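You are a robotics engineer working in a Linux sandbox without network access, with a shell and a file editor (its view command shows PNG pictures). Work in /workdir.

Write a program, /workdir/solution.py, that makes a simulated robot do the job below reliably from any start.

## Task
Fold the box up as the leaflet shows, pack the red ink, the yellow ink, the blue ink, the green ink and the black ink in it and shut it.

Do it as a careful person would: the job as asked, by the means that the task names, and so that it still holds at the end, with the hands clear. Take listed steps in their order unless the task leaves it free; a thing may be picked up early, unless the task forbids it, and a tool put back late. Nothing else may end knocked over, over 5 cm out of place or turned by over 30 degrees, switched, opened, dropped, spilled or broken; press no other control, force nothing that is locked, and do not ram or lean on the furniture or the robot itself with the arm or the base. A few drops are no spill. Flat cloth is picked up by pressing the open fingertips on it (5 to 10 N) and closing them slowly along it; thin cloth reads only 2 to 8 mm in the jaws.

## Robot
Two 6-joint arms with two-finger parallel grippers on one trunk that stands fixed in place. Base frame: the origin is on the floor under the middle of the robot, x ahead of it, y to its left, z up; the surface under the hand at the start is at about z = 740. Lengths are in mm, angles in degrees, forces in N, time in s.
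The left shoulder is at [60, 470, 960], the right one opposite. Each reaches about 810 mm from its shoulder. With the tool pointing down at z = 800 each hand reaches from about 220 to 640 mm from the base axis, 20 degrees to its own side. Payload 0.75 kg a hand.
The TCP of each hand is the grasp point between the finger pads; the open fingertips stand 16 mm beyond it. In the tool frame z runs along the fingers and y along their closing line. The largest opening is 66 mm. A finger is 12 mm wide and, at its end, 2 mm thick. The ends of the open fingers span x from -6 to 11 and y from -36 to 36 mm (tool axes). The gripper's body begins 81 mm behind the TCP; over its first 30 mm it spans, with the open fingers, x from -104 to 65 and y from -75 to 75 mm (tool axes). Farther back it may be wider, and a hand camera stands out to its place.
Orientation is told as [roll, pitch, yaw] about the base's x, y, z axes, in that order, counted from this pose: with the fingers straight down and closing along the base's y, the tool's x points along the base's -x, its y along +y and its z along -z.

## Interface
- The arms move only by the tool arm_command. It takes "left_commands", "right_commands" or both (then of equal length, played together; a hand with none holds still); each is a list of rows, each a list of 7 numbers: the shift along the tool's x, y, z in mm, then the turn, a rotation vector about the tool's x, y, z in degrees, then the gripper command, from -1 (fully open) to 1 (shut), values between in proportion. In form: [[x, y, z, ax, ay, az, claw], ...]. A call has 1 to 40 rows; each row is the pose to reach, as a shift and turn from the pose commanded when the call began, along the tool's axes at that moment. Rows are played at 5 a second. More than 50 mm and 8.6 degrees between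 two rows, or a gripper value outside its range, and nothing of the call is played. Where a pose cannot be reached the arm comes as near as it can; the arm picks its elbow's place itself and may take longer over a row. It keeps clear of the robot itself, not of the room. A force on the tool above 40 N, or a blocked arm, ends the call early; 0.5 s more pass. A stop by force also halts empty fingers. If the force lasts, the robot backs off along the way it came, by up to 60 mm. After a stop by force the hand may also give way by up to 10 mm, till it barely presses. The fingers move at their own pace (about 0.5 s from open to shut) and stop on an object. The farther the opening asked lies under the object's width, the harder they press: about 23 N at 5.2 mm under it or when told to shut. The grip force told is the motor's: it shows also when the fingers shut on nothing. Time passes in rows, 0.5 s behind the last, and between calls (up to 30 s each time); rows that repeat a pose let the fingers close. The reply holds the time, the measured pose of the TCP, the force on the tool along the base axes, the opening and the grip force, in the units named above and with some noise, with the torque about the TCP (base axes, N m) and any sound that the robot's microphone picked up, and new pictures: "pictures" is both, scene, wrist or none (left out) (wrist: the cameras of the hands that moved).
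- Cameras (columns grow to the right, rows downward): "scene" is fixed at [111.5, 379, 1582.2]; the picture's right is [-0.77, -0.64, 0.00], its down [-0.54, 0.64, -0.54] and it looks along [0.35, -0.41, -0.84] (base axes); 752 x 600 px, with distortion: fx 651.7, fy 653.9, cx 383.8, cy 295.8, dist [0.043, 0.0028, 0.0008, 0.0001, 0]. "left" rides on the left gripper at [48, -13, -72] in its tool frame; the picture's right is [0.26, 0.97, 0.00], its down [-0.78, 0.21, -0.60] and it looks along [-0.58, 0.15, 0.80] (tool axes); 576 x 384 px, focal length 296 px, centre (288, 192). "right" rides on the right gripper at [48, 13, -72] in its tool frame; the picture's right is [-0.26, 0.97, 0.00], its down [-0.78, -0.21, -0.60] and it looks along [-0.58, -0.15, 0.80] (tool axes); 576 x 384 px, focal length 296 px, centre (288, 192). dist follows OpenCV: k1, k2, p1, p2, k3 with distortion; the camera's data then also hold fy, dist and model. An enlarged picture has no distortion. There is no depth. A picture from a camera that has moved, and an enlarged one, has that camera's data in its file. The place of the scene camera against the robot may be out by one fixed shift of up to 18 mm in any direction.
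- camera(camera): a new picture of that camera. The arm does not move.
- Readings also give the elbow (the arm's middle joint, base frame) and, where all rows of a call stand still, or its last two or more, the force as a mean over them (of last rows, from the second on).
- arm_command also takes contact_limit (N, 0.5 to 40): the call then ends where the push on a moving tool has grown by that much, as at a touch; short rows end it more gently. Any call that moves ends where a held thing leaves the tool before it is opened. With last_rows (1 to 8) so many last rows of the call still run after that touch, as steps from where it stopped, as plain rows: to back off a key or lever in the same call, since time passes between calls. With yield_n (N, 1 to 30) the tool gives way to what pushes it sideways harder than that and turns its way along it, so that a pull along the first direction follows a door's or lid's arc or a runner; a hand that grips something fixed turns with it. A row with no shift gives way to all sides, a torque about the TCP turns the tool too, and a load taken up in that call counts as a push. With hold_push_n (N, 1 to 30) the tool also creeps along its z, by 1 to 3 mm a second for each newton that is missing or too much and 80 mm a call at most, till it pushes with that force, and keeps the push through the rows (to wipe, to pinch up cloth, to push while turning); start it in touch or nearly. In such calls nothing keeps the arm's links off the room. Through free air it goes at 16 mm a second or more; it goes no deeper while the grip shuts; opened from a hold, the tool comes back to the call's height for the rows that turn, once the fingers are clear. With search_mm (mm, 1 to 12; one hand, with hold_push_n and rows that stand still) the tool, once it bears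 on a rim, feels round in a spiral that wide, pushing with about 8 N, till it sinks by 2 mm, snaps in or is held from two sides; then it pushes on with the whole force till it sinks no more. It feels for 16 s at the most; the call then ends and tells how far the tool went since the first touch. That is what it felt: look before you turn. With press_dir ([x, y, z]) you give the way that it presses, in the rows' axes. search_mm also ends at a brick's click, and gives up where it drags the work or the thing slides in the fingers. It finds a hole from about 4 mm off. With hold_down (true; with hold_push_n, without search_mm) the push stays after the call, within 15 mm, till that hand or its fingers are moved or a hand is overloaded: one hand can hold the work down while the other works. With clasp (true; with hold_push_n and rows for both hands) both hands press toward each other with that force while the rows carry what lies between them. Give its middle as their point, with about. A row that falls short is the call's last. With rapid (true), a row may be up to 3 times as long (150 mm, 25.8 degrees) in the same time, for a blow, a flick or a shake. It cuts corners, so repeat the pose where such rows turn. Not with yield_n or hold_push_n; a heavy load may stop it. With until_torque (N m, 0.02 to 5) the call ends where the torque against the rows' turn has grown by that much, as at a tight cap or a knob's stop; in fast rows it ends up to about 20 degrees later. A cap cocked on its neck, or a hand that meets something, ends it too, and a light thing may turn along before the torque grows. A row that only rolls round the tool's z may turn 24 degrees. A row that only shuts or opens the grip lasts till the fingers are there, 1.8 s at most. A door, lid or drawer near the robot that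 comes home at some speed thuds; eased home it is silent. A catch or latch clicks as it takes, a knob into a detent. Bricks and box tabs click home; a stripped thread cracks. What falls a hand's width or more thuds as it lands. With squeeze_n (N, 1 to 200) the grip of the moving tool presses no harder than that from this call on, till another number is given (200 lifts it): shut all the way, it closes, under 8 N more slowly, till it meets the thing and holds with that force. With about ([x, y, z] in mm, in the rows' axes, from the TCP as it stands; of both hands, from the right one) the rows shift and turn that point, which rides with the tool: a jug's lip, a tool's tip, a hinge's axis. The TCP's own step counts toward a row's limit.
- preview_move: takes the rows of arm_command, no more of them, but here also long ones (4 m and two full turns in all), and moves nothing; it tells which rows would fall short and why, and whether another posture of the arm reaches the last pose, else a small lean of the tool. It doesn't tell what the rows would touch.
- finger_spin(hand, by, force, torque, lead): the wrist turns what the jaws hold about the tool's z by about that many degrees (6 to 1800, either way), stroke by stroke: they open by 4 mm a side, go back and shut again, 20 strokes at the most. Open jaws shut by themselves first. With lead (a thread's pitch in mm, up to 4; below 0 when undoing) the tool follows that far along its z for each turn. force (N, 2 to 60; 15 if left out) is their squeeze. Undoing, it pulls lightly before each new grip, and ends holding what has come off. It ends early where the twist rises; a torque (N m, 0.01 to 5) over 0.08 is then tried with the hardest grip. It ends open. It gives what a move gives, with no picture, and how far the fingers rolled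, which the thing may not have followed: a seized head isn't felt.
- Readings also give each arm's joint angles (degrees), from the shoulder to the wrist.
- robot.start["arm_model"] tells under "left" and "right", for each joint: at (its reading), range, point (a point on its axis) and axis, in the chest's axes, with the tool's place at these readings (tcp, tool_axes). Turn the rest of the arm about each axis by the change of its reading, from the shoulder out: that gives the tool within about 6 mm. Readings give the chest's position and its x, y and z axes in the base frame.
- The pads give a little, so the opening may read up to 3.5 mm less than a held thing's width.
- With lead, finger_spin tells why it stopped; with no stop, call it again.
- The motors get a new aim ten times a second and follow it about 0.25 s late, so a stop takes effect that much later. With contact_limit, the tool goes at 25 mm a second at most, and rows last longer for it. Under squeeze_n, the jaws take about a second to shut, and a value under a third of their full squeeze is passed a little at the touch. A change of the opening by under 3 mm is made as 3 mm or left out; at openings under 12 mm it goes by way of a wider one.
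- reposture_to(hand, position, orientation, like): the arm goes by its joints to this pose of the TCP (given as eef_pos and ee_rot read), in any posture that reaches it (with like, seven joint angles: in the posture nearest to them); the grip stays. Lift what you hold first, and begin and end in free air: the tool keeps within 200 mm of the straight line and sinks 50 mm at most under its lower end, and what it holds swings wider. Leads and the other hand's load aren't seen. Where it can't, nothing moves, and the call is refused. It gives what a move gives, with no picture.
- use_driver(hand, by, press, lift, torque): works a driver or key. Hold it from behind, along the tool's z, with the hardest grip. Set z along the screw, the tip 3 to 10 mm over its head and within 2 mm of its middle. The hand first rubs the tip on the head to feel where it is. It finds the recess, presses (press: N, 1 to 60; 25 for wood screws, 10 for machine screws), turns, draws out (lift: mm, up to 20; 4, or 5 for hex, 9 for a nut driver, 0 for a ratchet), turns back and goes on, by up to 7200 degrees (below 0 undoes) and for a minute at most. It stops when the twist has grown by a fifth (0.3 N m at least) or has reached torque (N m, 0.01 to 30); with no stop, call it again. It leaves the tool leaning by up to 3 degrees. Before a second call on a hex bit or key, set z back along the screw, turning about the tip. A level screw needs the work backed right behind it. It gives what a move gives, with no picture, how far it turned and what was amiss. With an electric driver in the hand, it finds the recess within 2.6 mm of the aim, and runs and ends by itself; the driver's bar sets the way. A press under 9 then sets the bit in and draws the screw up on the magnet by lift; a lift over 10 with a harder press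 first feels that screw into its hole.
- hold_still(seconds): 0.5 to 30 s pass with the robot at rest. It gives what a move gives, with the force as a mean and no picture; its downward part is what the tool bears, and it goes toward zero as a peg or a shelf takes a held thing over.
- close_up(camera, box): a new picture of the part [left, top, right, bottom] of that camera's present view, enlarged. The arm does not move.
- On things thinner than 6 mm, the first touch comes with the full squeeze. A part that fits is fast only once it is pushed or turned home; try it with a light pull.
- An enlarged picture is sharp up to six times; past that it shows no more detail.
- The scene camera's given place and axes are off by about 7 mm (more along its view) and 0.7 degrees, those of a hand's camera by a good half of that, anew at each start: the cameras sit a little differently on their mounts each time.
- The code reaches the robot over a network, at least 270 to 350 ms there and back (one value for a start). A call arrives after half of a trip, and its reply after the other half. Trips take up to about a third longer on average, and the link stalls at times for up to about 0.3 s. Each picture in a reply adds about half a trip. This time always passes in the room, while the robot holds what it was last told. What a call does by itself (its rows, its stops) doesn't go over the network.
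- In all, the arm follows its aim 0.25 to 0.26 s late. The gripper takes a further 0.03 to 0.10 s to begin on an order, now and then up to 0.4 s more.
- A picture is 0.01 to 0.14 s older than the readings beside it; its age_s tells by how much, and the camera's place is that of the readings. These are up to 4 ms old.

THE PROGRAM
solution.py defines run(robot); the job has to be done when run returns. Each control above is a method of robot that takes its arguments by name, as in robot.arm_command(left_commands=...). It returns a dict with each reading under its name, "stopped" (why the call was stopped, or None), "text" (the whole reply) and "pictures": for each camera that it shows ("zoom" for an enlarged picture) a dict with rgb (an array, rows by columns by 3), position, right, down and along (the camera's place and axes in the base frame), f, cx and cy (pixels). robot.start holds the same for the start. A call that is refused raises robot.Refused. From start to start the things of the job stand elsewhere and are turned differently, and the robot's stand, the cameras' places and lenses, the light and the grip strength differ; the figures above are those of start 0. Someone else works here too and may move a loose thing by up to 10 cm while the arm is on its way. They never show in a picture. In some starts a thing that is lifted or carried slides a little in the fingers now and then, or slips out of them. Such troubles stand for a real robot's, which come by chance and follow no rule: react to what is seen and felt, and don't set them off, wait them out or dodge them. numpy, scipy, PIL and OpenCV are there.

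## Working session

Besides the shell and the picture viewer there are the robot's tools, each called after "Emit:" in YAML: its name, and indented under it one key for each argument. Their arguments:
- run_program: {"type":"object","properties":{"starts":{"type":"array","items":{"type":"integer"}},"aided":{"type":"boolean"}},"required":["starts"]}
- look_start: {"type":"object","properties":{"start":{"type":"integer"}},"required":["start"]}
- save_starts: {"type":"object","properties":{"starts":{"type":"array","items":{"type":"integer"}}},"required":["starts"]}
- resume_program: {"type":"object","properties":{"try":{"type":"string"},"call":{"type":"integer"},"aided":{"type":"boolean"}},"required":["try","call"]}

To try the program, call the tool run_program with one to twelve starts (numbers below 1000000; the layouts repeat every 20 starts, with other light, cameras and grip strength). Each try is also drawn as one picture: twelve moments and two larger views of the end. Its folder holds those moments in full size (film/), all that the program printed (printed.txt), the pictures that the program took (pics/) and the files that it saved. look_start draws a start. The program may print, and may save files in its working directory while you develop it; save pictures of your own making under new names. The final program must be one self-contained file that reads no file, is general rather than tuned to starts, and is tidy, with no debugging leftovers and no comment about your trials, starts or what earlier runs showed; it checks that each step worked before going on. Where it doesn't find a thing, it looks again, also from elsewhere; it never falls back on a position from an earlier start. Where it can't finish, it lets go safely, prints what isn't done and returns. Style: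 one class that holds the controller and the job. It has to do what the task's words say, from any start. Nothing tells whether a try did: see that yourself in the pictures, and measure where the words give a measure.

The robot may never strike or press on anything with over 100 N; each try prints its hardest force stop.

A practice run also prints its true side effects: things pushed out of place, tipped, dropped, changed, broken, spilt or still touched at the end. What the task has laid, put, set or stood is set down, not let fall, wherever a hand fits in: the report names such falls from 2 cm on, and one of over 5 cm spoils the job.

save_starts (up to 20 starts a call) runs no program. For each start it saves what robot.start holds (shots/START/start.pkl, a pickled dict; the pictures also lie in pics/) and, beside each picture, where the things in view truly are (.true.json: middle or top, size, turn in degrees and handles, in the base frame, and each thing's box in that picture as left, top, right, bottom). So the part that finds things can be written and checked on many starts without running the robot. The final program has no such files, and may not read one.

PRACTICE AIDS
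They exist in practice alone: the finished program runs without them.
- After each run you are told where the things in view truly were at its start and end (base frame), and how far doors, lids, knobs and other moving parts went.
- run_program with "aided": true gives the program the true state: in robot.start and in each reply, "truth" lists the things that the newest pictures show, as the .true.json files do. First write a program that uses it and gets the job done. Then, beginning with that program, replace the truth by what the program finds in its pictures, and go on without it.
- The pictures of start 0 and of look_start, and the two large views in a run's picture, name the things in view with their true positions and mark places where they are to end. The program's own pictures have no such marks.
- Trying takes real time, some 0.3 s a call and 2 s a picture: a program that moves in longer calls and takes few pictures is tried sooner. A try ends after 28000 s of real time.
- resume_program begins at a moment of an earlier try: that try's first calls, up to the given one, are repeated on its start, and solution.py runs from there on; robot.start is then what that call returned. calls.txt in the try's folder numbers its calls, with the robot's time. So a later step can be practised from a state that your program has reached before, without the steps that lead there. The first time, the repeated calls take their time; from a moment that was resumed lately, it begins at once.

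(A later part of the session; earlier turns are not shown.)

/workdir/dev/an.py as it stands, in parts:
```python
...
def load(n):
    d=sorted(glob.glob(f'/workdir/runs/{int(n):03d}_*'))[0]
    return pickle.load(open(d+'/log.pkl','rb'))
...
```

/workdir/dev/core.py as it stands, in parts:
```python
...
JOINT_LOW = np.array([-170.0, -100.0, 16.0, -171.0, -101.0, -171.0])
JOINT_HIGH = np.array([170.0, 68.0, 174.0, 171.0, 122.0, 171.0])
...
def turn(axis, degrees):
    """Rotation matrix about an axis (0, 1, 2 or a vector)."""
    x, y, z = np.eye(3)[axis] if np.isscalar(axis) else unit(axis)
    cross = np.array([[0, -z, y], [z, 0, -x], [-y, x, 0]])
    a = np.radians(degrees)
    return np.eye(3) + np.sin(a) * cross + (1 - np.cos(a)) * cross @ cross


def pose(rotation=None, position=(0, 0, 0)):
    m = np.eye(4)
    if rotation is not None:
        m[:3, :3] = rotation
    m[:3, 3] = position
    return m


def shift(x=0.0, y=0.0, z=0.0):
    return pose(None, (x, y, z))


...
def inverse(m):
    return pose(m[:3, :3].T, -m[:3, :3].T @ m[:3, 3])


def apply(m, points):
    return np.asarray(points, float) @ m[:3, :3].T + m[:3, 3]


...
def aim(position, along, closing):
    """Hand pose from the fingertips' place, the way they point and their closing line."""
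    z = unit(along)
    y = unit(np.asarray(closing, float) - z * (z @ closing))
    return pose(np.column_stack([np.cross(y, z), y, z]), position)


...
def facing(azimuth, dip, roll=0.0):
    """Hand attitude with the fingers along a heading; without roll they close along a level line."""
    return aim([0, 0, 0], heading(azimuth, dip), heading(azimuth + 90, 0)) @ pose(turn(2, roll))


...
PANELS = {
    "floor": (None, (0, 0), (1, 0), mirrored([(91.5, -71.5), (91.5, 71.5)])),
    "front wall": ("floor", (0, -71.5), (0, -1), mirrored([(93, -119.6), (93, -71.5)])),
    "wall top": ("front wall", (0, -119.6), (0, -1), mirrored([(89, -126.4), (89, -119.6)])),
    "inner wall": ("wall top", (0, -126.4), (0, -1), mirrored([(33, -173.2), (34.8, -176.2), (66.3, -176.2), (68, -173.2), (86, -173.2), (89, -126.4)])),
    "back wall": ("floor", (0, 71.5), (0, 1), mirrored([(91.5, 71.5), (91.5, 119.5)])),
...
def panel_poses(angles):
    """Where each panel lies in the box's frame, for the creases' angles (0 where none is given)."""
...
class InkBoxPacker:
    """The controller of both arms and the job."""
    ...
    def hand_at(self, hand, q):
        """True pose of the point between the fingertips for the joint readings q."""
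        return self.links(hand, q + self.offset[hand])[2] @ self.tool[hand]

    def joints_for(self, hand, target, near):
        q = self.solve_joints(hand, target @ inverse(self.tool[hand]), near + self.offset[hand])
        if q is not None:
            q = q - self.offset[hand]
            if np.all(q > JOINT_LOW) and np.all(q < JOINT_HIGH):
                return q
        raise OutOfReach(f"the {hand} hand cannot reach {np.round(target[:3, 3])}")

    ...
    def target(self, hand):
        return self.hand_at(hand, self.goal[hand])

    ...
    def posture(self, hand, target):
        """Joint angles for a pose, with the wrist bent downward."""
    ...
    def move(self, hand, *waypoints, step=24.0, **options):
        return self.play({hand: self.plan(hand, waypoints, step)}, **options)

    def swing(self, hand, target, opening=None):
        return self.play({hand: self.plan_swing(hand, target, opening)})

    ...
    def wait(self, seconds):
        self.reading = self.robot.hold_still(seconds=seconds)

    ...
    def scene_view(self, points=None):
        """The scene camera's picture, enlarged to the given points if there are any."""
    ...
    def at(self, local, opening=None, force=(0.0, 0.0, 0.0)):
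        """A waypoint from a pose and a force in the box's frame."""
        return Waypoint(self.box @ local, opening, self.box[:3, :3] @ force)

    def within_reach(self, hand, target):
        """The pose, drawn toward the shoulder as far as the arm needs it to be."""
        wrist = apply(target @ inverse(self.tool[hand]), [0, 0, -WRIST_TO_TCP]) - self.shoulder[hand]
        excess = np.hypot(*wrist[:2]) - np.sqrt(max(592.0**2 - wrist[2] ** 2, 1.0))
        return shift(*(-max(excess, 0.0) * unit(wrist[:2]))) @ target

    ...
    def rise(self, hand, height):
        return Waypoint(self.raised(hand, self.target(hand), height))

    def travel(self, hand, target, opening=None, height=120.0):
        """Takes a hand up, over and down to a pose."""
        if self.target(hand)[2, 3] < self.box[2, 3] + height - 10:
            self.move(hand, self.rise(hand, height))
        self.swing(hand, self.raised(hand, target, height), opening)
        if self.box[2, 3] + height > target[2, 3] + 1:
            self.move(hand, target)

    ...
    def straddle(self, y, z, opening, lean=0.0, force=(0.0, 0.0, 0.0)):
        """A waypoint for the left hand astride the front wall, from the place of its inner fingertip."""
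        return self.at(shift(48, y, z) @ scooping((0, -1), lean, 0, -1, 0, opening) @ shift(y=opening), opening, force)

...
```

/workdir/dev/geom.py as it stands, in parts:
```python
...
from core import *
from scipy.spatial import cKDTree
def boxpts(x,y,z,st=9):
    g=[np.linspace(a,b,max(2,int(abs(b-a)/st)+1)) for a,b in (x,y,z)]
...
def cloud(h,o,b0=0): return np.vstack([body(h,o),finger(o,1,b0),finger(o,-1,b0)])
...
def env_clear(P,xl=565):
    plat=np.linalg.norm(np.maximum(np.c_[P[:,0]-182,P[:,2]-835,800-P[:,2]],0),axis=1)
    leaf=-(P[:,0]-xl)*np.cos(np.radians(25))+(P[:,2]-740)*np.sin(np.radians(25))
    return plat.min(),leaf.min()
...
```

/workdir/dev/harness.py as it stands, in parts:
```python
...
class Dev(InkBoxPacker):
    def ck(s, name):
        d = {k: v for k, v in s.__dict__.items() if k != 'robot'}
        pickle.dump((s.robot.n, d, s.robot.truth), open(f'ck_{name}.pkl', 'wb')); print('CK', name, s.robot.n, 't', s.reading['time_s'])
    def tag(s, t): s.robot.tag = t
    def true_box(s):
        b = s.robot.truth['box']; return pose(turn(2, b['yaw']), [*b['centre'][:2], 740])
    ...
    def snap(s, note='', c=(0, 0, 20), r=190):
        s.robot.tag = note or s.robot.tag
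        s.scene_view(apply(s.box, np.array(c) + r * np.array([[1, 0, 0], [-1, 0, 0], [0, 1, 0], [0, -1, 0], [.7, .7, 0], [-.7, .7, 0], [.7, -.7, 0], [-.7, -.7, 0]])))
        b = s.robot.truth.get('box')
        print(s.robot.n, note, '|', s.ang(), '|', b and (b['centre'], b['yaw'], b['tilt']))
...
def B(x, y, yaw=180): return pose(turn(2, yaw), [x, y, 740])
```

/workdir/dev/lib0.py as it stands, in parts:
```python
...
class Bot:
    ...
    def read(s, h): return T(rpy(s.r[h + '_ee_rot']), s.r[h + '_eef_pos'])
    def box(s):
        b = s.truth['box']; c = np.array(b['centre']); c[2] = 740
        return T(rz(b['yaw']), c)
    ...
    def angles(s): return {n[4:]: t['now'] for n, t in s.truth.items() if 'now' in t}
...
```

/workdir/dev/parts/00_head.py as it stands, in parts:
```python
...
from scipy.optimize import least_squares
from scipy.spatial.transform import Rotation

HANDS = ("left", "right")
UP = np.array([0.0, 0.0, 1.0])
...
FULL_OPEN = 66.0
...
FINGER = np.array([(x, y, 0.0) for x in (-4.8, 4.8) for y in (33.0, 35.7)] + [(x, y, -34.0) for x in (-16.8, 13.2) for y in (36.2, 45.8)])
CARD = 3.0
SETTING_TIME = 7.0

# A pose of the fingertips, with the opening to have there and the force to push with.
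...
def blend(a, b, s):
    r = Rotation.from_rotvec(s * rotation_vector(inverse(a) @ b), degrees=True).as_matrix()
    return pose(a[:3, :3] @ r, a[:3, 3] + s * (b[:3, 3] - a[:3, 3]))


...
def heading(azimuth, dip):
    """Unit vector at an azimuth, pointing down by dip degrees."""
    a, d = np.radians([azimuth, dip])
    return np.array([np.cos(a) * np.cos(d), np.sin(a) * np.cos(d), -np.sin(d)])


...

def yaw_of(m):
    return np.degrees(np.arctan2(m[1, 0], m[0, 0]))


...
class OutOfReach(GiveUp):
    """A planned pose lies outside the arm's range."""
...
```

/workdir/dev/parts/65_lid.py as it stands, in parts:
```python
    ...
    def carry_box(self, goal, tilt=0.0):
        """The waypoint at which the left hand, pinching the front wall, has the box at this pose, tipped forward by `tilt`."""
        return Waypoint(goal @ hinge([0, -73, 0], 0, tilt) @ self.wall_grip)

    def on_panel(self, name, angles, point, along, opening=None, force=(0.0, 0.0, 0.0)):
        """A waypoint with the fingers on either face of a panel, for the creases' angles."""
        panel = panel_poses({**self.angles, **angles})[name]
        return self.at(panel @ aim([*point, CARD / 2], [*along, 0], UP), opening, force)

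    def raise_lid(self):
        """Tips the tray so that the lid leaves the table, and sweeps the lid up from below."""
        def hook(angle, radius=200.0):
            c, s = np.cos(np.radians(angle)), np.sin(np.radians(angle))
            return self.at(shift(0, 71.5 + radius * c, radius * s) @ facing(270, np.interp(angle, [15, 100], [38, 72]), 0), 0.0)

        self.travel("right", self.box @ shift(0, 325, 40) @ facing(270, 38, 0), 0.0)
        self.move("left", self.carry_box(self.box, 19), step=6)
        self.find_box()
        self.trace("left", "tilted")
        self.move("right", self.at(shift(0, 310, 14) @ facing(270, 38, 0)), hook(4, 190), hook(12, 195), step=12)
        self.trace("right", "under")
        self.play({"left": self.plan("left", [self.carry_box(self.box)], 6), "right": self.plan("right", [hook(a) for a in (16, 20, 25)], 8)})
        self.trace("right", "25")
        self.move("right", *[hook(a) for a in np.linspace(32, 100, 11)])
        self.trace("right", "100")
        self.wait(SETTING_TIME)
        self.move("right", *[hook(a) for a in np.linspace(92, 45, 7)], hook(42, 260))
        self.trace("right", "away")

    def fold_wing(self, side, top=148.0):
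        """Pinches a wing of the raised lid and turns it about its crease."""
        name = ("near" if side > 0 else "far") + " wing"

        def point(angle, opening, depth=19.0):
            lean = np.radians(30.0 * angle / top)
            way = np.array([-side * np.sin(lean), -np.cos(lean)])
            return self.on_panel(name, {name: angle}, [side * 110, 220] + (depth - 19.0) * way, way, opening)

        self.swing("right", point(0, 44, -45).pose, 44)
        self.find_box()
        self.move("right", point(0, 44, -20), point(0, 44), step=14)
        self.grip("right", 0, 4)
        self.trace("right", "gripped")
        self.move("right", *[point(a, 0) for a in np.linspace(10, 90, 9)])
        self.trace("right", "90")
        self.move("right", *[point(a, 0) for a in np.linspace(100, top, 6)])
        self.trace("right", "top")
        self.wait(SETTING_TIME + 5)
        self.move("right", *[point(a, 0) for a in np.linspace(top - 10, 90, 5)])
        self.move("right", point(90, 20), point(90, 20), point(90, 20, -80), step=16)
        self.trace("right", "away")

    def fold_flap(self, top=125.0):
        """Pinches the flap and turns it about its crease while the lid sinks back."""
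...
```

Emit:
resume_program:
  try: "040_start11"
  call: 271
  aided: true

```text
start 11: the program ran to its end; ended at 648 s after 10 calls; force stops 0; side effects: inkbox is still touched; picture: runs/042_start11/film.png
truly, at the start (base frame, mm): box middle [357.0, -140.0, 741.0], turned -172.0 degrees; red ink middle [418.0, 112.0, 750.0], turned 122.0 degrees; box inside top [357.0, -141.0, 743.0], turned -172.0 degrees; yellow ink middle [327.0, 200.0, 750.0], turned 66.0 degrees; blue ink middle [513.0, 68.0, 750.0], turned 91.0 degrees; green ink middle [403.0, 196.0, 750.0], turned -58.0 degrees; box front wall middle [343.0, -45.0, 741.0], turned to -0.0 degrees (shut 90.0, open 0.0); box wall top middle [339.0, -18.0, 741.0], turned to -0.0 degrees (shut 90.0, open 0.0); box inner wall middle [335.0, 9.0, 741.0], turned to 0.0 degrees (shut 90.0, open 0.0); box right front ear middle [229.0, -59.0, 741.0], turned to -0.0 degrees (shut 90.0, open 0.0); box right side middle [242.0, -156.0, 741.0], turned to 0.0 degrees (shut 90.0, open 0.0); box left front ear middle [457.0, -27.0, 741.0], turned to -0.0 degrees (shut 90.0, open 0.0); box left side middle [471.0, -123.0, 741.0], turned to 0.0 degrees (shut 90.0, open 0.0); box back wall middle [370.0, -234.0, 741.0], turned to -0.0 degrees (shut 90.0, open 0.0); box right back ear middle [256.0, -250.0, 741.0], turned to 0.0 degrees (shut 90.0, open 0.0); box left back ear middle [484.0, -218.0, 741.0], turned to 0.0 degrees (shut 90.0, open 0.0)
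truly, at the end (base frame, mm): box middle [340.0, -100.0, 741.0], turned -180.0 degrees; red ink middle [418.0, 112.0, 750.0], turned 122.0 degrees; box inside top [340.0, -102.0, 743.0], turned -180.0 degrees; yellow ink middle [327.0, 200.0, 750.0], turned 66.0 degrees; blue ink middle [513.0, 68.0, 750.0], turned 91.0 degrees; green ink middle [403.0, 196.0, 750.0], turned -58.0 degrees; black ink middle [572.0, 154.0, 750.0], turned 37.0 degrees; box right front ear middle [277.0, -32.0, 766.0], turned to 89.6 degrees (shut 90.0, open 0.0); box back wall middle [340.0, -196.0, 742.0], turned to 0.2 degrees (shut 90.0, open 0.0); box inner wall middle [340.0, -36.0, 767.0], turned to 98.1 degrees (shut 90.0, open 0.0); box front wall middle [340.0, -29.0, 766.0], turned to 89.5 degrees (shut 90.0, open 0.0); box wall top middle [340.0, -32.0, 790.0], turned to 81.0 degrees (shut 90.0, open 0.0); box left back ear middle [405.0, -172.0, 766.0], turned to 83.2 degrees (shut 90.0, open 0.0); box right back ear middle [275.0, -172.0, 766.0], turned to 82.8 degrees (shut 90.0, open 0.0); box right side middle [248.0, -101.0, 766.0], turned to 88.7 degrees (shut 90.0, open 0.0); box left front ear middle [402.0, -32.0, 766.0], turned to 89.6 degrees (shut 90.0, open 0.0)
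truly, parts that move: box front wall turns from 90 (shut) to 0 (open) degrees: -0 at the start, -0 to 93.3 on the way, 89.5 at the end; box wall top turns from 90 (shut) to 0 (open) degrees: -0 at the start, -0 to 97.3 on the way, 81 at the end; box inner wall turns from 90 (shut) to 0 (open) degrees: 0 at the start, 0 to 108.7 on the way, 98.1 at the end; box right front ear turns from 90 (shut) to 0 (open) degrees: -0 at the start, -0 to 113.1 on the way, 89.6 at the end; box right side turns from 90 (shut) to 0 (open) degrees: 0 at the start, 0 to 90.1 on the way, 88.7 at the end; box left front ear turns from 90 (shut) to 0 (open) degrees: -0 at the start, -0 to 112.6 on the way, 89.6 at the end; box left side turns from 90 (shut) to 0 (open) degrees: 0 at the start, 0 to 90.1 on the way, 88.7 at the end; box back wall turns from 90 (shut) to 0 (open) degrees: -0 at the start, -0 to 1.1 on the way, 0.2 at the end
272 centred [ 47 -64   5] F [-8 17 -6] fw=90 iw=108 lbe=83 lfe=90 ls=88 rbe=83 rfe=90 rs=88 wt=72 d(-1 1 -0) op9/14
274 down 10 [ 48 -64   4] F [ 2  0 13] iw=105 wt=76 d(-1 1 -0) op9/14
276 down 16 [ 47 -65   4] F [-4 12 15] iw=100 wt=80 d(-1 1 -0) op9/14
   ! 277 wipe ['heard: click, click']
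278 down 22 [ 48 -65   3] F [-4 11 21]  d(-1 1 -0) op9/14
281 open [ 48 -65   7] F [-4  7 -4] iw=98 d(-1 0 -0) op30/0
CK end 281 t 647.6
```

```bash
cd /workdir/dev; cat > x7.py <<'E'
def experiment(s):
    s.tag('free')
    s.move("left", s.straddle(-54, 10, 30)); s.move("left", s.straddle(-67.5, 10, 0), s.straddle(-67.5, 10, 0), step=5)
    s.move('right', s.target('right'), s.rise('right', 30), s.at(shift(0, 110, 100) @ facing(275, 48, 90)), step=12)
    s.find_box(); s.wall_grip = inverse(s.box) @ s.target('left'); s.trace('left', 'grip')
    s.move('left', s.carry_box(B(385, -85)), step=8); s.find_box(); s.trace('left', 'moved'); s.wall_grip = inverse(s.box) @ s.target('left'); s.ck('front')
    s.tag('raise'); s.raise_lid(); s.find_box(); s.ck('raised')
    if getattr(s, 'dry', 0): s.angles['back wall'] = 55
    s.tag('near'); s.fold_wing(1); s.find_box()
    s.tag('far'); s.fold_wing(-1); s.find_box(); s.ck('wings')
    s.tag('flap'); s.fold_flap(); s.find_box(); s.ck('flap')
E
python3 - <<'E'
s=open('/workdir/dev/parts/65_lid.py').read()
s=s.replace("""        self.move("left", self.carry_box(self.box, 19), step=6)
        self.find_box()
        self.trace("left", "tilted")
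""","""        self.move("left", self.carry_box(self.box, 19), step=6)
        self.snap("tilted", (0, 100, 20), 250)
""")
open('/workdir/dev/parts/65_lid.py','w').write(s)
E
python3 build.py x7.py 42 281 && python3 geom.py
```

```text
resume 042_start11 call 281
free rlow=27
raise rlow=15[0, 261, 13]
near 
far rq5=18[-67, 147, 130]
flap 
time 137
```

Emit:
resume_program:
  try: "042_start11"
  call: 281
  aided: true

```text
start 11: the program ran to its end; ended at 748 s after 50 calls; force stops 0; side effects: inkbox front is still touched; inkbox inner is still touched; inkbox left dust is still touched; picture: runs/043_start11/film.png
truly, at the start (base frame, mm): box middle [357.0, -140.0, 741.0], turned -172.0 degrees; red ink middle [418.0, 112.0, 750.0], turned 122.0 degrees; box inside top [357.0, -141.0, 743.0], turned -172.0 degrees; yellow ink middle [327.0, 200.0, 750.0], turned 66.0 degrees; blue ink middle [513.0, 68.0, 750.0], turned 91.0 degrees; green ink middle [403.0, 196.0, 750.0], turned -58.0 degrees; box front wall middle [343.0, -45.0, 741.0], turned to -0.0 degrees (shut 90.0, open 0.0); box wall top middle [339.0, -18.0, 741.0], turned to -0.0 degrees (shut 90.0, open 0.0); box inner wall middle [335.0, 9.0, 741.0], turned to 0.0 degrees (shut 90.0, open 0.0); box right front ear middle [229.0, -59.0, 741.0], turned to -0.0 degrees (shut 90.0, open 0.0); box right side middle [242.0, -156.0, 741.0], turned to 0.0 degrees (shut 90.0, open 0.0); box left front ear middle [457.0, -27.0, 741.0], turned to -0.0 degrees (shut 90.0, open 0.0); box left side middle [471.0, -123.0, 741.0], turned to 0.0 degrees (shut 90.0, open 0.0); box back wall middle [370.0, -234.0, 741.0], turned to -0.0 degrees (shut 90.0, open 0.0); box right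 back ear middle [256.0, -250.0, 741.0], turned to 0.0 degrees (shut 90.0, open 0.0); box left back ear middle [484.0, -218.0, 741.0], turned to 0.0 degrees (shut 90.0, open 0.0)
truly, at the end (base frame, mm): box middle [385.0, -85.0, 741.0], turned 180.0 degrees; red ink middle [418.0, 112.0, 750.0], turned 122.0 degrees; box inside top [385.0, -86.0, 743.0], turned 180.0 degrees; yellow ink middle [327.0, 200.0, 750.0], turned 66.0 degrees; blue ink middle [513.0, 68.0, 750.0], turned 91.0 degrees; green ink middle [403.0, 196.0, 750.0], turned -58.0 degrees; black ink middle [572.0, 154.0, 750.0], turned 37.0 degrees; box right front ear middle [323.0, -16.0, 766.0], turned to 89.6 degrees (shut 90.0, open 0.0); box left lid wing middle [473.0, -229.0, 835.0], turned to 88.2 degrees (shut 90.0, open 0.0); box front wall middle [385.0, -13.0, 766.0], turned to 89.6 degrees (shut 90.0, open 0.0); box inner wall middle [385.0, -19.0, 767.0], turned to 98.5 degrees (shut 90.0, open 0.0); box wall top middle [385.0, -16.0, 790.0], turned to 82.0 degrees (shut 90.0, open 0.0); box right side middle [293.0, -84.0, 766.0], turned to 88.8 degrees (shut 90.0, open 0.0); box lid flap middle [385.0, -300.0, 881.0], turned to -1.4 degrees (shut 90.0, open 0.0); box lid middle [385.0, -240.0, 820.0], turned to 5.4 degrees (shut 90.0, open 0.0); box right back ear middle [320.0, -155.0, 766.0], turned to 84.7 degrees (shut 90.0, open 0.0)
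truly, parts that move: box front wall turns from 90 (shut) to 0 (open) degrees: -0 at the start, -0 to 90.5 on the way, 89.6 at the end; box wall top turns from 90 (shut) to 0 (open) degrees: -0 at the start, -0 to 82.1 on the way, 82 at the end; box inner wall turns from 90 (shut) to 0 (open) degrees: 0 at the start, 0 to 108.7 on the way, 98.5 at the end; box right front ear turns from 90 (shut) to 0 (open) degrees: -0 at the start, -0 to 90 on the way, 89.6 at the end; box right side turns from 90 (shut) to 0 (open) degrees: 0 at the start, 0 to 88.9 on the way, 88.8 at the end; box left front ear turns from 90 (shut) to 0 (open) degrees: -0 at the start, -0 to 89.6 on the way, 89.6 at the end; box left side turns from 90 (shut) to 0 (open) degrees: 0 at the start, 0 to 88.9 on the way, 88.8 at the end; box back wall turns from 90 (shut) to 0 (open) degrees: -0 at the start, -0.7 to 44.2 on the way, 44 at the end
288 grip [ 50 -70  13] F [ 0 -2 -2] fw=90 iw=99 lbe=83 lfe=90 ls=89 rbe=83 rfe=90 rs=89 wt=81 d(0 0 -0) 
293 moved [ 49 -70   9] F [  7 -11   1]  d(0 0 -0) 
CK front 293 t 659.2
298 tilted | fw=90 iw=99 lbe=83? lfe=90? llw=0? ls=89 lf=0 rbe=83 rfe=90 rlw=1? rs=89 wt=81 | ([383.0, -80.0, 764.0], 180.0, 19)
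299 under [ -1 268  39] F [-5  1 -7]  d(-2 -5 -0) 
300 25 [  0 254  83] F [-7  2 -6] lid=13 lf=3 d(-2 0 -0) 
301 100 [  1  39 195] F [ 7  7 -1] rbe=90 d(-2 0 -0) 
303 away [  2 264 174] F [-1 -1 -6] lid=0 rbe=85 d(-2 0 -0) 
CK raised 307 t 691.7
314 gripped [109 178 105] F [2 2 5] bw=44 d(0 0 -0) 
315 90 [ 87 159 122] F [6 2 1] lid=6 rlw=89 d(0 0 0) 
316 top [ 73 171 113] F [11  5  1] lid=-6 lf=-13 rlw=141 d(-3 -1 1) 
319 away [ 89 207 210] F [-1 -2 -6] lf=-2 rlw=84 d(-2 -1 -0) op20/0
330 gripped [-111  182  100] F [1 2 4] lid=-0 d(0 0 -0) 
331 90 [-87 162 120] F [-11  -5  -3] lbe=85 llw=88 lid=5 d(1 0 -0) 
Traceback (most recent call last):
  File "solution.py", line 813, in run
    try: experiment(job)
         ~~~~~~~~~~^^^^^
  File "solution.py", line 845, in experiment
    s.tag('far'); s.fold_wing(-1); s.find_box(); s.ck('wings')
                  ~~~~~~~~~~~^^^^
  File "solution.py", line 732, in fold_wing
    self.move("right", *[point(a, 0) for a in np.linspace(100, top, 6)])
    ~~~~~~~~~^^^^^^^^^^^^^^^^^^^^^^^^^^^^^^^^^^^^^^^^^^^^^^^^^^^^^^^^^^^
  File "solution.py", line 350, in move
    return self.play({hand: self.plan(hand, waypoints, step)}, **options)
                            ~~~~~~~~~^^^^^^^^^^^^^^^^^^^^^^^
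  File "solution.py", line 297, in plan
    q = self.joints_for(hand, blend(here, point.pose, s), q)
  File "solution.py", line 258, in joints_for
    raise OutOfReach(f"the {hand} hand cannot reach {np.round(target[:3, 3])}")
<run_path>.OutOfReach: the right hand cannot reach [ 456. -254.  851.]

CK end 331 t 748.1
```

```bash
cd /workdir/dev; cat > o4.py <<'E'
from geom import *
import pickle
n,D,T=pickle.load(open('/workdir/runs/038_start11/ck_pinched.pkl','rb')); j=InkBoxPacker.__new__(InkBoxPacker); j.__dict__.update(D)
np.set_printoptions(precision=0,suppress=True,linewidth=200)
def wing(side,sign,w,lean,back=55):
    name=('near' if side>0 else 'far')+' wing'
    return panel_poses({'back wall':back,name:w})[name]@aim([side*110,220,1.5],[-side*np.sin(np.radians(lean)),-np.cos(np.radians(lean)),0],[0,0,sign])
for x0,y0,yaw in((385,-85,180),(385,-60,180),(370,-85,195),(385,-85,165)):
  j.box=pose(turn(2,yaw),[x0,y0,740])
  for side in(1,-1):
    for back in(44,60,72):
        Q=[]
        try:
            q=j.posture('right',j.box@wing(side,1,0,0,44)); Q=[q]
            for w in np.linspace(0,150,30): q=j.joints_for('right',j.box@wing(side,1,w,30*w/150,np.interp(w,[0,100],[44,back])),q); Q.append(q)
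            Q=np.array(Q); print(x0,y0,yaw,side,back,Q[0],Q[-1],'minq5',abs(Q[:,4]).min().round(), 'leaf',min(env_clear(apply(j.hand_at('right',q),cloud('right',3)))[1] for q in Q).round())
        except OutOfReach as e: print(x0,y0,yaw,side,back,'no',len(Q),Q[-1])
E
python3 o4.py; python3 an.py 43 zoom,right 3 520
```

```text
385 -85 180 1 44 [ 13.   3. 148.  74.  47. -44.] [ 18.  18. 115.  36.  71. 142.] minq5 34.0 leaf 196.0
385 -85 180 1 60 [ 13.   3. 148.  74.  47. -44.] [ 30.  18. 104.  24.  77. 168.] minq5 31.0 leaf 213.0
385 -85 180 1 72 no 26 [ 44.  18.  97.   7.  77. 168.]
385 -85 180 -1 44 no 30 [  22.   12.  124.   53.   19. -156.]
385 -85 180 -1 60 [  7.  32.  98.  55.  60. -22.] [ 35.  12. 115. -10.  26. -97.] minq5 26.0 leaf 35.0
385 -85 180 -1 72 [  7.  32.  98.  55.  60. -22.] [ 43.  17. 103. -25.  42. -83.] minq5 42.0 leaf 35.0
385 -60 180 1 44 [ 20.   4. 146.  78.  44. -43.] [ 22.  19. 113.  37.  70. 145.] minq5 31.0 leaf 196.0
385 -60 180 1 60 [ 20.   4. 146.  78.  44. -43.] [ 33.  21. 101.  25.  77. 171.] minq5 29.0 leaf 213.0
385 -60 180 1 72 no 26 [ 47.  21.  92.   7.  79. 171.]
385 -60 180 -1 44 [ 10.  32.  97.  56.  58. -20.] [  26.   13.  124.   63.   15. -167.] minq5 15.0 leaf 35.0
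385 -60 180 -1 60 [ 10.  32.  97.  56.  58. -20.] [ 38.  14. 112. -13.  27. -92.] minq5 27.0 leaf 35.0
385 -60 180 -1 72 [ 10.  32.  97.  56.  58. -20.] [ 45.  20.  99. -25.  45. -81.] minq5 45.0 leaf 35.0
370 -85 195 1 44 [  7.  12. 133.  55.  60. -44.] [ 18.  26. 101.  28.  82. 135.] minq5 48.0 leaf 150.0
370 -85 195 1 60 [  7.  12. 133.  55.  60. -44.] [ 29.  24.  95.  18.  85. 156.] minq5 44.0 leaf 181.0
370 -85 195 1 72 [  7.  12. 133.  55.  60. -44.] [ 38.  26.  88.  10.  90. 171.] minq5 44.0 leaf 184.0
370 -85 195 -1 44 no 30 [  20.   19.  112.   50.   32. -166.]
370 -85 195 -1 60 [ 10.  43.  75.  47.  74. -19.] [  32.   16.  109.   10.   28. -130.] minq5 28.0 leaf -9.0
370 -85 195 -1 72 [ 10.  43.  75.  47.  74. -19.] [  41.   18.  101.  -16.   38. -105.] minq5 38.0 leaf -9.0
385 -85 165 1 44 [ 34.  -5. 159. 111.  31. -51.] [ 23.   9. 130.  47.  58. 149.] minq5 13.0 leaf 247.0
385 -85 165 1 60 no 25 [ 44.   6. 117.  16.  58. 170.]
385 -85 165 1 72 no 21 [ 54.  12. 105.   2.  66. 170.]
385 -85 165 -1 44 no 30 [  30.    4.  135.   20.    6. -105.]
385 -85 165 -1 60 [  6.  19. 121.  68.  47. -28.] [ 41.   7. 121. -30.  30. -60.] minq5 30.0 leaf 103.0
385 -85 165 -1 72 [  6.  19. 121.  68.  47. -28.] [ 47.  15. 106. -30.  49. -62.] minq5 47.0 leaf 104.0
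```

View /workdir/v.png

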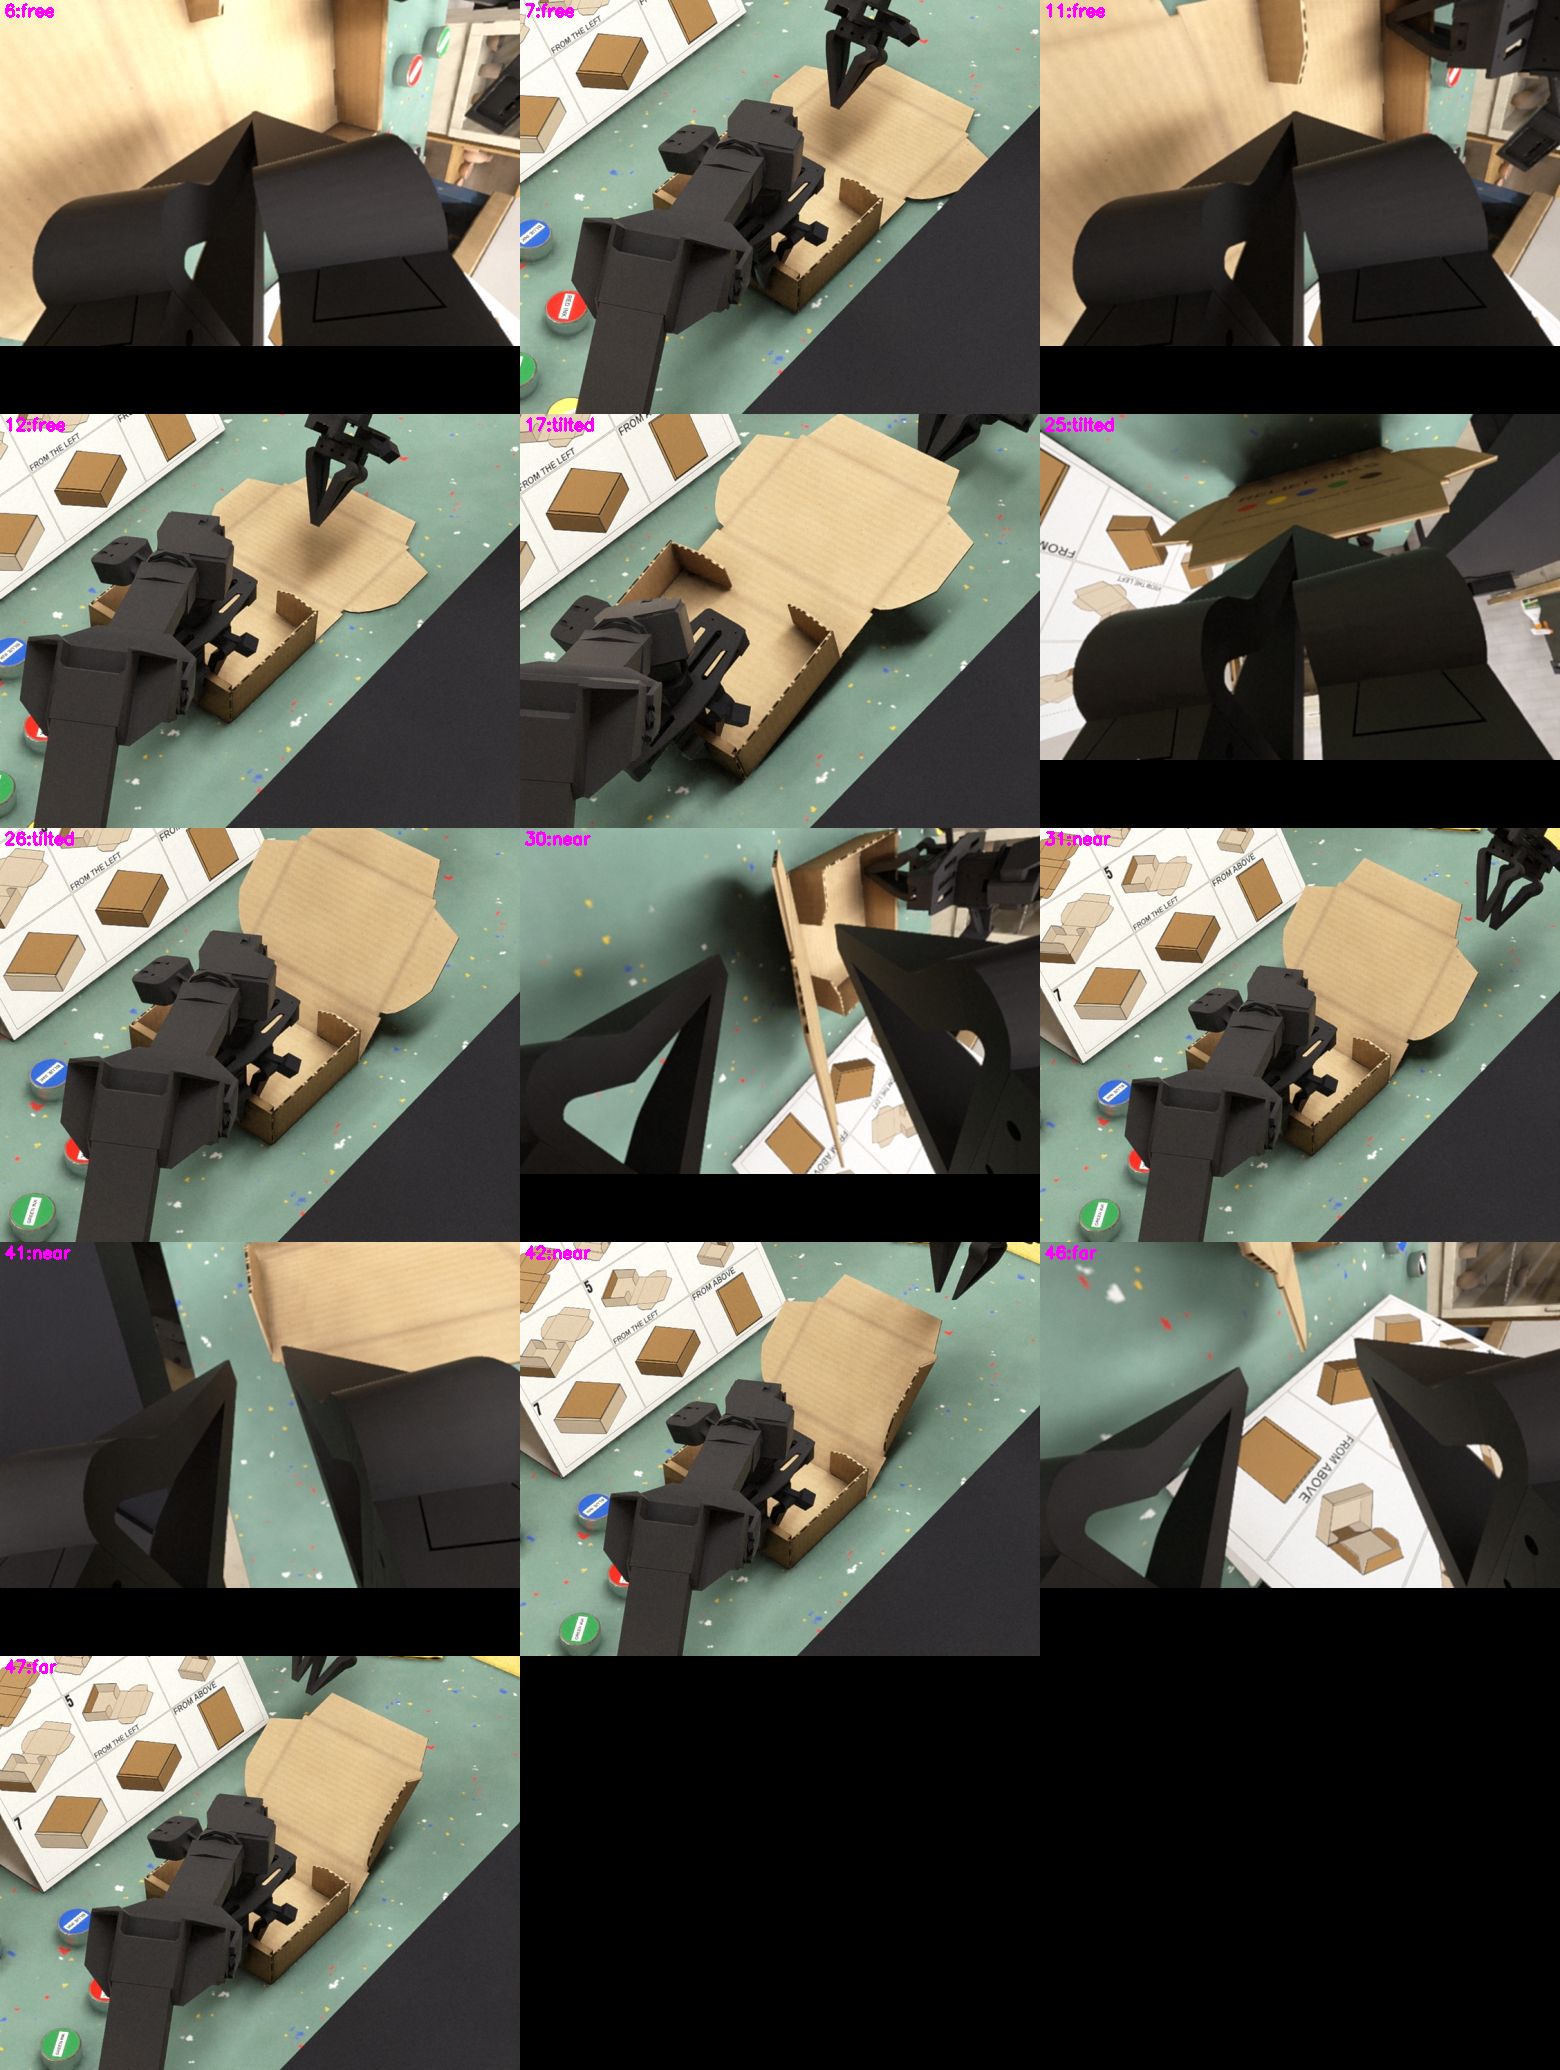

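```bash
cd /workdir/dev; python3 - <<'E'
s=open('/workdir/dev/parts/65_lid.py').read()
s=s.replace("def fold_wing(self, side, top=148.0):","def fold_wing(self, side, top=156.0):")
s=s.replace("""            return self.on_panel(name, {name: angle}, [side""","""            wall = self.angles["back wall"] + (side < 0) * np.interp(angle, [85, top], [0, 18])
            return self.on_panel(name, {name: angle, "back wall": wall}, [side""")
s=s.replace("""        self.snap("tilted", (0, 100, 20), 250)
""","")
open('/workdir/dev/parts/65_lid.py','w').write(s)
E
cat > x7.py <<'E'
def experiment(s):
    s.move('left', s.carry_box(B(365, -80)), step=8); s.find_box()
    s.tag('near'); s.fold_wing(1); s.find_box()
    s.tag('far'); s.fold_wing(-1); s.find_box(); s.ck('wings')
    s.tag('flap'); s.fold_flap(); s.find_box(); s.ck('flap')
E
python3 build.py x7.py 43 raised && python3 geom.py
```

```text
resume 043_start11 call 307
 
near 
far 
flap 
time 103
```

Emit:
resume_program:
  try: "043_start11"
  call: 307
  aided: true

```text
start 11: the program ran to its end; ended at 817 s after 53 calls; force stops 0; side effects: inkbox front is still touched; inkbox inner is still touched; picture: runs/044_start11/film.png
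truly, at the start (base frame, mm): box middle [357.0, -140.0, 741.0], turned -172.0 degrees; red ink middle [418.0, 112.0, 750.0], turned 122.0 degrees; box inside top [357.0, -141.0, 743.0], turned -172.0 degrees; yellow ink middle [327.0, 200.0, 750.0], turned 66.0 degrees; blue ink middle [513.0, 68.0, 750.0], turned 91.0 degrees; green ink middle [403.0, 196.0, 750.0], turned -58.0 degrees; box front wall middle [343.0, -45.0, 741.0], turned to -0.0 degrees (shut 90.0, open 0.0); box wall top middle [339.0, -18.0, 741.0], turned to -0.0 degrees (shut 90.0, open 0.0); box inner wall middle [335.0, 9.0, 741.0], turned to 0.0 degrees (shut 90.0, open 0.0); box right front ear middle [229.0, -59.0, 741.0], turned to -0.0 degrees (shut 90.0, open 0.0); box right side middle [242.0, -156.0, 741.0], turned to 0.0 degrees (shut 90.0, open 0.0); box left front ear middle [457.0, -27.0, 741.0], turned to -0.0 degrees (shut 90.0, open 0.0); box left side middle [471.0, -123.0, 741.0], turned to 0.0 degrees (shut 90.0, open 0.0); box back wall middle [370.0, -234.0, 741.0], turned to -0.0 degrees (shut 90.0, open 0.0); box right back ear middle [256.0, -250.0, 741.0], turned to 0.0 degrees (shut 90.0, open 0.0); box left back ear middle [484.0, -218.0, 741.0], turned to 0.0 degrees (shut 90.0, open 0.0)
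truly, at the end (base frame, mm): box middle [365.0, -83.0, 751.0], turned 179.0 degrees; red ink middle [418.0, 112.0, 750.0], turned 122.0 degrees; yellow ink middle [327.0, 200.0, 750.0], turned 66.0 degrees; blue ink middle [513.0, 68.0, 750.0], turned 91.0 degrees; green ink middle [403.0, 196.0, 750.0], turned -58.0 degrees; black ink middle [572.0, 154.0, 750.0], turned 37.0 degrees; box right front ear middle [303.0, -15.0, 776.0], turned to 89.6 degrees (shut 90.0, open 0.0); box front wall middle [366.0, -12.0, 777.0], turned to 89.6 degrees (shut 90.0, open 0.0); box inner wall middle [366.0, -19.0, 778.0], turned to 98.1 degrees (shut 90.0, open 0.0); box wall top middle [365.0, -16.0, 801.0], turned to 82.4 degrees (shut 90.0, open 0.0); box right side middle [273.0, -83.0, 773.0], turned to 88.8 degrees (shut 90.0, open 0.0); box lid flap middle [360.0, -307.0, 860.0], turned to 70.3 degrees (shut 90.0, open 0.0); box lid middle [362.0, -254.0, 807.0], turned to 0.3 degrees (shut 90.0, open 0.0); box right back ear middle [299.0, -154.0, 773.0], turned to 83.5 degrees (shut 90.0, open 0.0); box left lid wing middle [450.0, -248.0, 826.0], turned to 85.8 degrees (shut 90.0, open 0.0); box left side middle [457.0, -85.0, 777.0], turned to 88.8 degrees (shut 90.0, open 0.0)
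truly, parts that move: box front wall turns from 90 (shut) to 0 (open) degrees: -0 at the start, -0 to 90.5 on the way, 89.6 at the end; box wall top turns from 90 (shut) to 0 (open) degrees: -0 at the start, -0 to 82.4 on the way, 82.4 at the end; box inner wall turns from 90 (shut) to 0 (open) degrees: 0 at the start, 0 to 99.1 on the way, 98.1 at the end; box right front ear turns from 90 (shut) to 0 (open) degrees: -0 at the start, -0 to 90 on the way, 89.6 at the end; box right side turns from 90 (shut) to 0 (open) degrees: 0 at the start, 0 to 88.9 on the way, 88.8 at the end; box left front ear turns from 90 (shut) to 0 (open) degrees: -0 at the start, -0 to 90 on the way, 89.6 at the end; box left side turns from 90 (shut) to 0 (open) degrees: 0 at the start, 0 to 88.9 on the way, 88.8 at the end; box back wall turns from 90 (shut) to 0 (open) degrees: -0 at the start, -0.7 to 45.3 on the way, 44 at the end
319 gripped [107 177 106] F [2 0 2] bw=44 fw=90 iw=99 lbe=83 lfe=90 ls=89 rbe=85 rfe=90 rs=89 wt=82 d(1 0 -0) 
320 90 [ 90 157 123] F [7 1 1] lid=6 rlw=89 d(-0 1 1) 
321 top [ 70 174 111] F [10  6  2] lid=-7 lf=-14 rlw=142 d(-2 -1 1) 
324 away [ 86 207 207] F [-2 -2 -5] lf=-1 rlw=85 d(1 1 -0) op20/0
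335 gripped [-111  180  101] F [6 2 3] lbe=85 lid=0 d(-0 1 -0) 
336 90 [-90 158 123] F [-10  -5  -2] llw=90 lid=8 d(3 2 -0) 
337 top [-61 147 140] F [-11  -1   2] lbe=86 llw=143 lid=2 lf=-26 d(-3 -2 3) 
340 away [-82 214 206] F [ 0  0 -6] llw=86 lid=-8 lf=-12 d(-1 -1 1) op20/0
CK wings 344 t 778.0
351 gripped [ -1 231 125] F [-1  2  4] lid=-1 lf=1 d(0 0 -0) 
352 70 [ -7 238  96] F [6 6 2] lf=66 d(1 0 -1) 
353 top [ -8 238  56] F [ 4 10  3] lf=122 d(1 -1 -1) 
356 away [ -4 186 191] F [-2  0 -5] lf=70 rbe=84 d(1 -1 -1) op24/0
CK flap 360 t 815.3
CK end 360 t 815.3
```

```bash
cd /workdir/dev; python3 - <<'E'
import json,glob
d=json.load(open('/workdir/shots/11/pics/000_scene.true.json'))
L=d if isinstance(d,list) else d.get('things',d)
for t in L:
    if 'ink' in t['name'] or t['name'] in('box','box inside'): print(t)
E
```

```text
{'name': 'box', 'centre': [357.0, -140.0, 741.0], 'size': [183.0, 143.0, 3.0], 'yaw': -172.0, 'tilt': 0, 'foot_top_z': [740.0, 743.0], 'box': [327, 280, 464, 374]}
{'name': 'red ink', 'centre': [418.0, 112.0, 750.0], 'size': [42.0, 42.0, 21.0], 'yaw': 122.0, 'tilt': 0, 'foot_top_z': [740.0, 761.0], 'box': [248, 379, 277, 409]}
{'name': 'box inside', 'top': [357.0, -141.0, 743.0], 'size': [156.0, 106.0], 'yaw': -172.0}
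{'name': 'yellow ink', 'centre': [327.0, 200.0, 750.0], 'size': [42.0, 42.0, 21.0], 'yaw': 66.0, 'tilt': 0, 'foot_top_z': [740.0, 761.0], 'box': [249, 447, 280, 480]}
{'name': 'blue ink', 'centre': [513.0, 68.0, 750.0], 'size': [42.0, 42.0, 21.0], 'yaw': 91.0, 'tilt': 0, 'foot_top_z': [740.0, 761.0], 'box': [227, 335, 254, 361]}
{'name': 'green ink', 'centre': [403.0, 196.0, 750.0], 'size': [42.0, 42.0, 21.0], 'yaw': -58.0, 'tilt': 0, 'foot_top_z': [740.0, 761.0], 'box': [229, 420, 245, 450]}
```

```bash
cd /workdir/dev; python3 - <<'E'
s=open('parts/00_head.py').read()
s=s.replace("from scipy.spatial.transform","from scipy.spatial import cKDTree\nfrom scipy.spatial.transform")
s=s.replace("CARD = 3.0\n","CARD = 3.0\nPOT_RADIUS, POT_HEIGHT = 21.0, 21.0\n")
s=s.replace('''def yaw_of(m):''','''def block(low, high, spacing=8.0):
    """Points that fill a block."""
    axes = [np.linspace(a, b, 2 + int(abs(b - a) / spacing)) for a, b in zip(low, high)]
    return np.stack(np.meshgrid(*axes), -1).reshape(-1, 3)


def hand_shape(opening):
    """Points on the fingers and the body of a hand, from the point between the fingertips."""
    fingers = [(x, side * (opening / 2 + y), -back) for side in (-1, 1) for back in np.arange(0, 76, 4.0)
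               for x in np.linspace(-4.8 - 0.34 * back, 4.8 + 0.3 * back, 3 + int(back / 12)) for y in (0.09 * back, 2.7 + 0.31 * back)]
    return np.vstack([fingers, block((-24, -75, -125), (20, 75, -97), 14), block((-22, -opening / 2 - 22, -97), (20, opening / 2 + 22, -75), 14),
                      block((-107, -24, -152), (-60, 24, -108), 16), block((20, -25, -110), (64, 25, -84), 14), block((-32, -36, -235), (28, 36, -150), 20)])


def yaw_of(m):''')
open('parts/00_head.py','w').write(s)
E
cat > parts/70_pack.py <<'E'

    # ---------------------------------------------------------------- the inks

    def obstacles(self, skip=None):
        """A search tree over the box's standing panels, the pots, the leaflet and the robot's stand."""
        parts = [block((170, -500, 800), (182, 400, 835), 14)]
        for name, panel in panel_poses(self.angles).items():
            outline = PANELS[name][3]
            grid = block([*outline.min(0), CARD / 2], [*outline.max(0), CARD / 2], 4)
            points = apply(panel, grid[[cv2.pointPolygonTest(outline.astype(np.float32), (x, y), False) >= 0 for x, y, _ in grid]])
            parts.append(apply(self.box, points[points[:, 2] > 6]))
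        ring = np.array([heading(a, 0) * r + z * UP for a in range(0, 360, 12) for r, z in ((21, 10), (21, 21), (12, 21))])
        parts += [spot + ring for colour, spot in self.inks.items() if colour != skip]
        return cKDTree(np.vstack(parts))

    def pot_grips(self, hand, spot, tree, opening):
        """For each lean of the hand, the roomiest pose that holds a pot standing on `spot`, and its room."""
        shape, grips = hand_shape(opening), {}
        outward = np.degrees(np.arctan2(*(spot - self.shoulder[hand])[1::-1]))
        for lean in (0, 10, 20, 30, 40):
            for swivel in range(-90, 91, 10):
                grip = shift(*spot + 7 * UP) @ facing(outward + swivel, 90 - lean)
                if all(np.array_equal(p, self.within_reach(hand, p)) for p in (grip, shift(z=65) @ grip)):
                    room = min(tree.query(apply(grip, shape), distance_upper_bound=12)[0].min(), 10.0) - 0.02 * abs(swivel) - 0.06 * lean
                    if room > grips.get(lean, (-9,))[0]:
                        grips[lean] = room, grip
        return grips

    def plan_carry(self, colour, goal, hands=HANDS):
        """The hand and the two poses with the most room for taking a pot to a goal."""
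        tree, options = self.obstacles(colour), []
        for hand in hands:
            take, put = self.pot_grips(hand, self.inks[colour], tree, FULL_OPEN - 6), self.pot_grips(hand, goal, tree, 50.0)
            options += [(min(take[lean][0], put[lean][0]), hand, take[lean][1], put[lean][1]) for lean in take if lean in put]
        if not options:
            raise OutOfReach(f"no hand reaches both the {colour} ink and its place")
        return max(options, key=lambda option: option[0])

    def carry(self, colour, goal):
        room, hand, take, put = self.plan_carry(colour, goal)
        print(colour, hand, round(room, 1), take[:3, 2], put[:3, 2], put[:3, 1])
        self.travel(hand, shift(z=60) @ take, FULL_OPEN, 80)
        self.find_inks(hand)
        take[:2, 3] = self.inks[colour][:2]
        self.move(hand, shift(z=30) @ take, take, step=10)
        self.grip(hand, 0, 5)
        self.trace(hand, "took")
        over = lambda m, z: pose(m[:3, :3], [*m[:2, 3], take[2, 3] + z])
        self.move(hand, over(take, 34), over(blend(take, put, 0.3), 62), over(put, 62), step=16)
        self.move(hand, over(put, 20), put, step=9)
        self.trace(hand, "put")
        self.grip(hand, 50, 3)
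        self.move(hand, over(put, 30), over(put, 75), step=14)
        self.inks[colour] = goal
E
cat >> harness.py <<'E'
def _find_inks(s, hand=None):
    if not getattr(s, 'dry', False):
        s.wait(0.5)
        if hand: s.robot.camera(camera=hand)
        s.scene_view(); s.box = s.fix @ s.true_box()
    if hand and getattr(s, 'dry', False): return
    s.inks = {n.split()[0]: apply(s.fix, [*t['centre'][:2], t['foot_top_z'][0]]) for n, t in s.robot.truth.items() if n.endswith(' ink')}
if not hasattr(InkBoxPacker, 'find_inks'): Dev.find_inks = _find_inks
E
cat > x7.py <<'E'
def experiment(s):
    s.tag('down'); s.swing('right', s.box @ shift(60, 300, 250) @ facing(290, 70, 0), 66)
    s.move('left', s.carry_box(B(365, -70))._replace(force=(0, 0, -8)), step=8); s.trace('left', 'set')
    s.move('left', s.target('left')); s.grip('left', 34, 4); s.move('left', s.rise('left', 40), s.rise('left', 110), step=14); s.find_box(); s.find_inks()
    s.tag('pack')
    order = sorted(s.inks, key=lambda c: np.linalg.norm(s.inks[c] - s.box[:3, 3]))
    for c, seat in zip(order, [(42, 28), (-42, 28), (42, -26), (-42, -26), (0, 1)]):
        s.carry(c, apply(s.box, [*seat, 3]))
    s.travel('left', s.box @ shift(0, -120, 130) @ facing(90, 55, 0)); s.find_box(); s.find_inks('left')
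    print({c: apply(inverse(s.box), p) for c, p in s.inks.items()}); s.ck('packed')
E
python3 build.py x7.py 44 flap && time python3 geom.py
```

```text
resume 044_start11 call 360
down 
pack lleaf=-5[-203, -241, 7] lq5=7[43, -282, 7]
time 112
real	0m3.317s
user	0m3.047s
sys	0m0.162s
```

```bash
cd /workdir/dev; python3 - <<'E'
s=open('parts/70_pack.py').read()
s=s.replace("if all(np.array_equal(p, self.within_reach(hand, p)) for p in (grip, shift(z=65) @ grip)):","if self.at_ease(hand, grip) and self.at_ease(hand, shift(z=65) @ grip):")
s=s.replace('''    def pot_grips(''','''    def at_ease(self, hand, target):
        """Whether the arm reaches a pose with room to spare and with its wrist well bent."""
        try:
            q = self.posture(hand, target)
        except OutOfReach:
            return False
        return q[2] > 38.0 and q[4] > 16.0 and np.all(q > JOINT_LOW + 5) and np.all(q < JOINT_HIGH - 5)

    def pot_grips(''')
open('parts/70_pack.py','w').write(s)
E
python3 build.py x7.py 44 flap && time python3 geom.py
```

```text
resume 044_start11 call 360
down 
pack lleaf=-5[-203, -241, 7] llow=30 lq5=14[-107, -86, 69] l-dq=-14[-107, -86, 69]
time 112
real	0m3.468s
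user	0m3.312s
sys	0m0.045s
```

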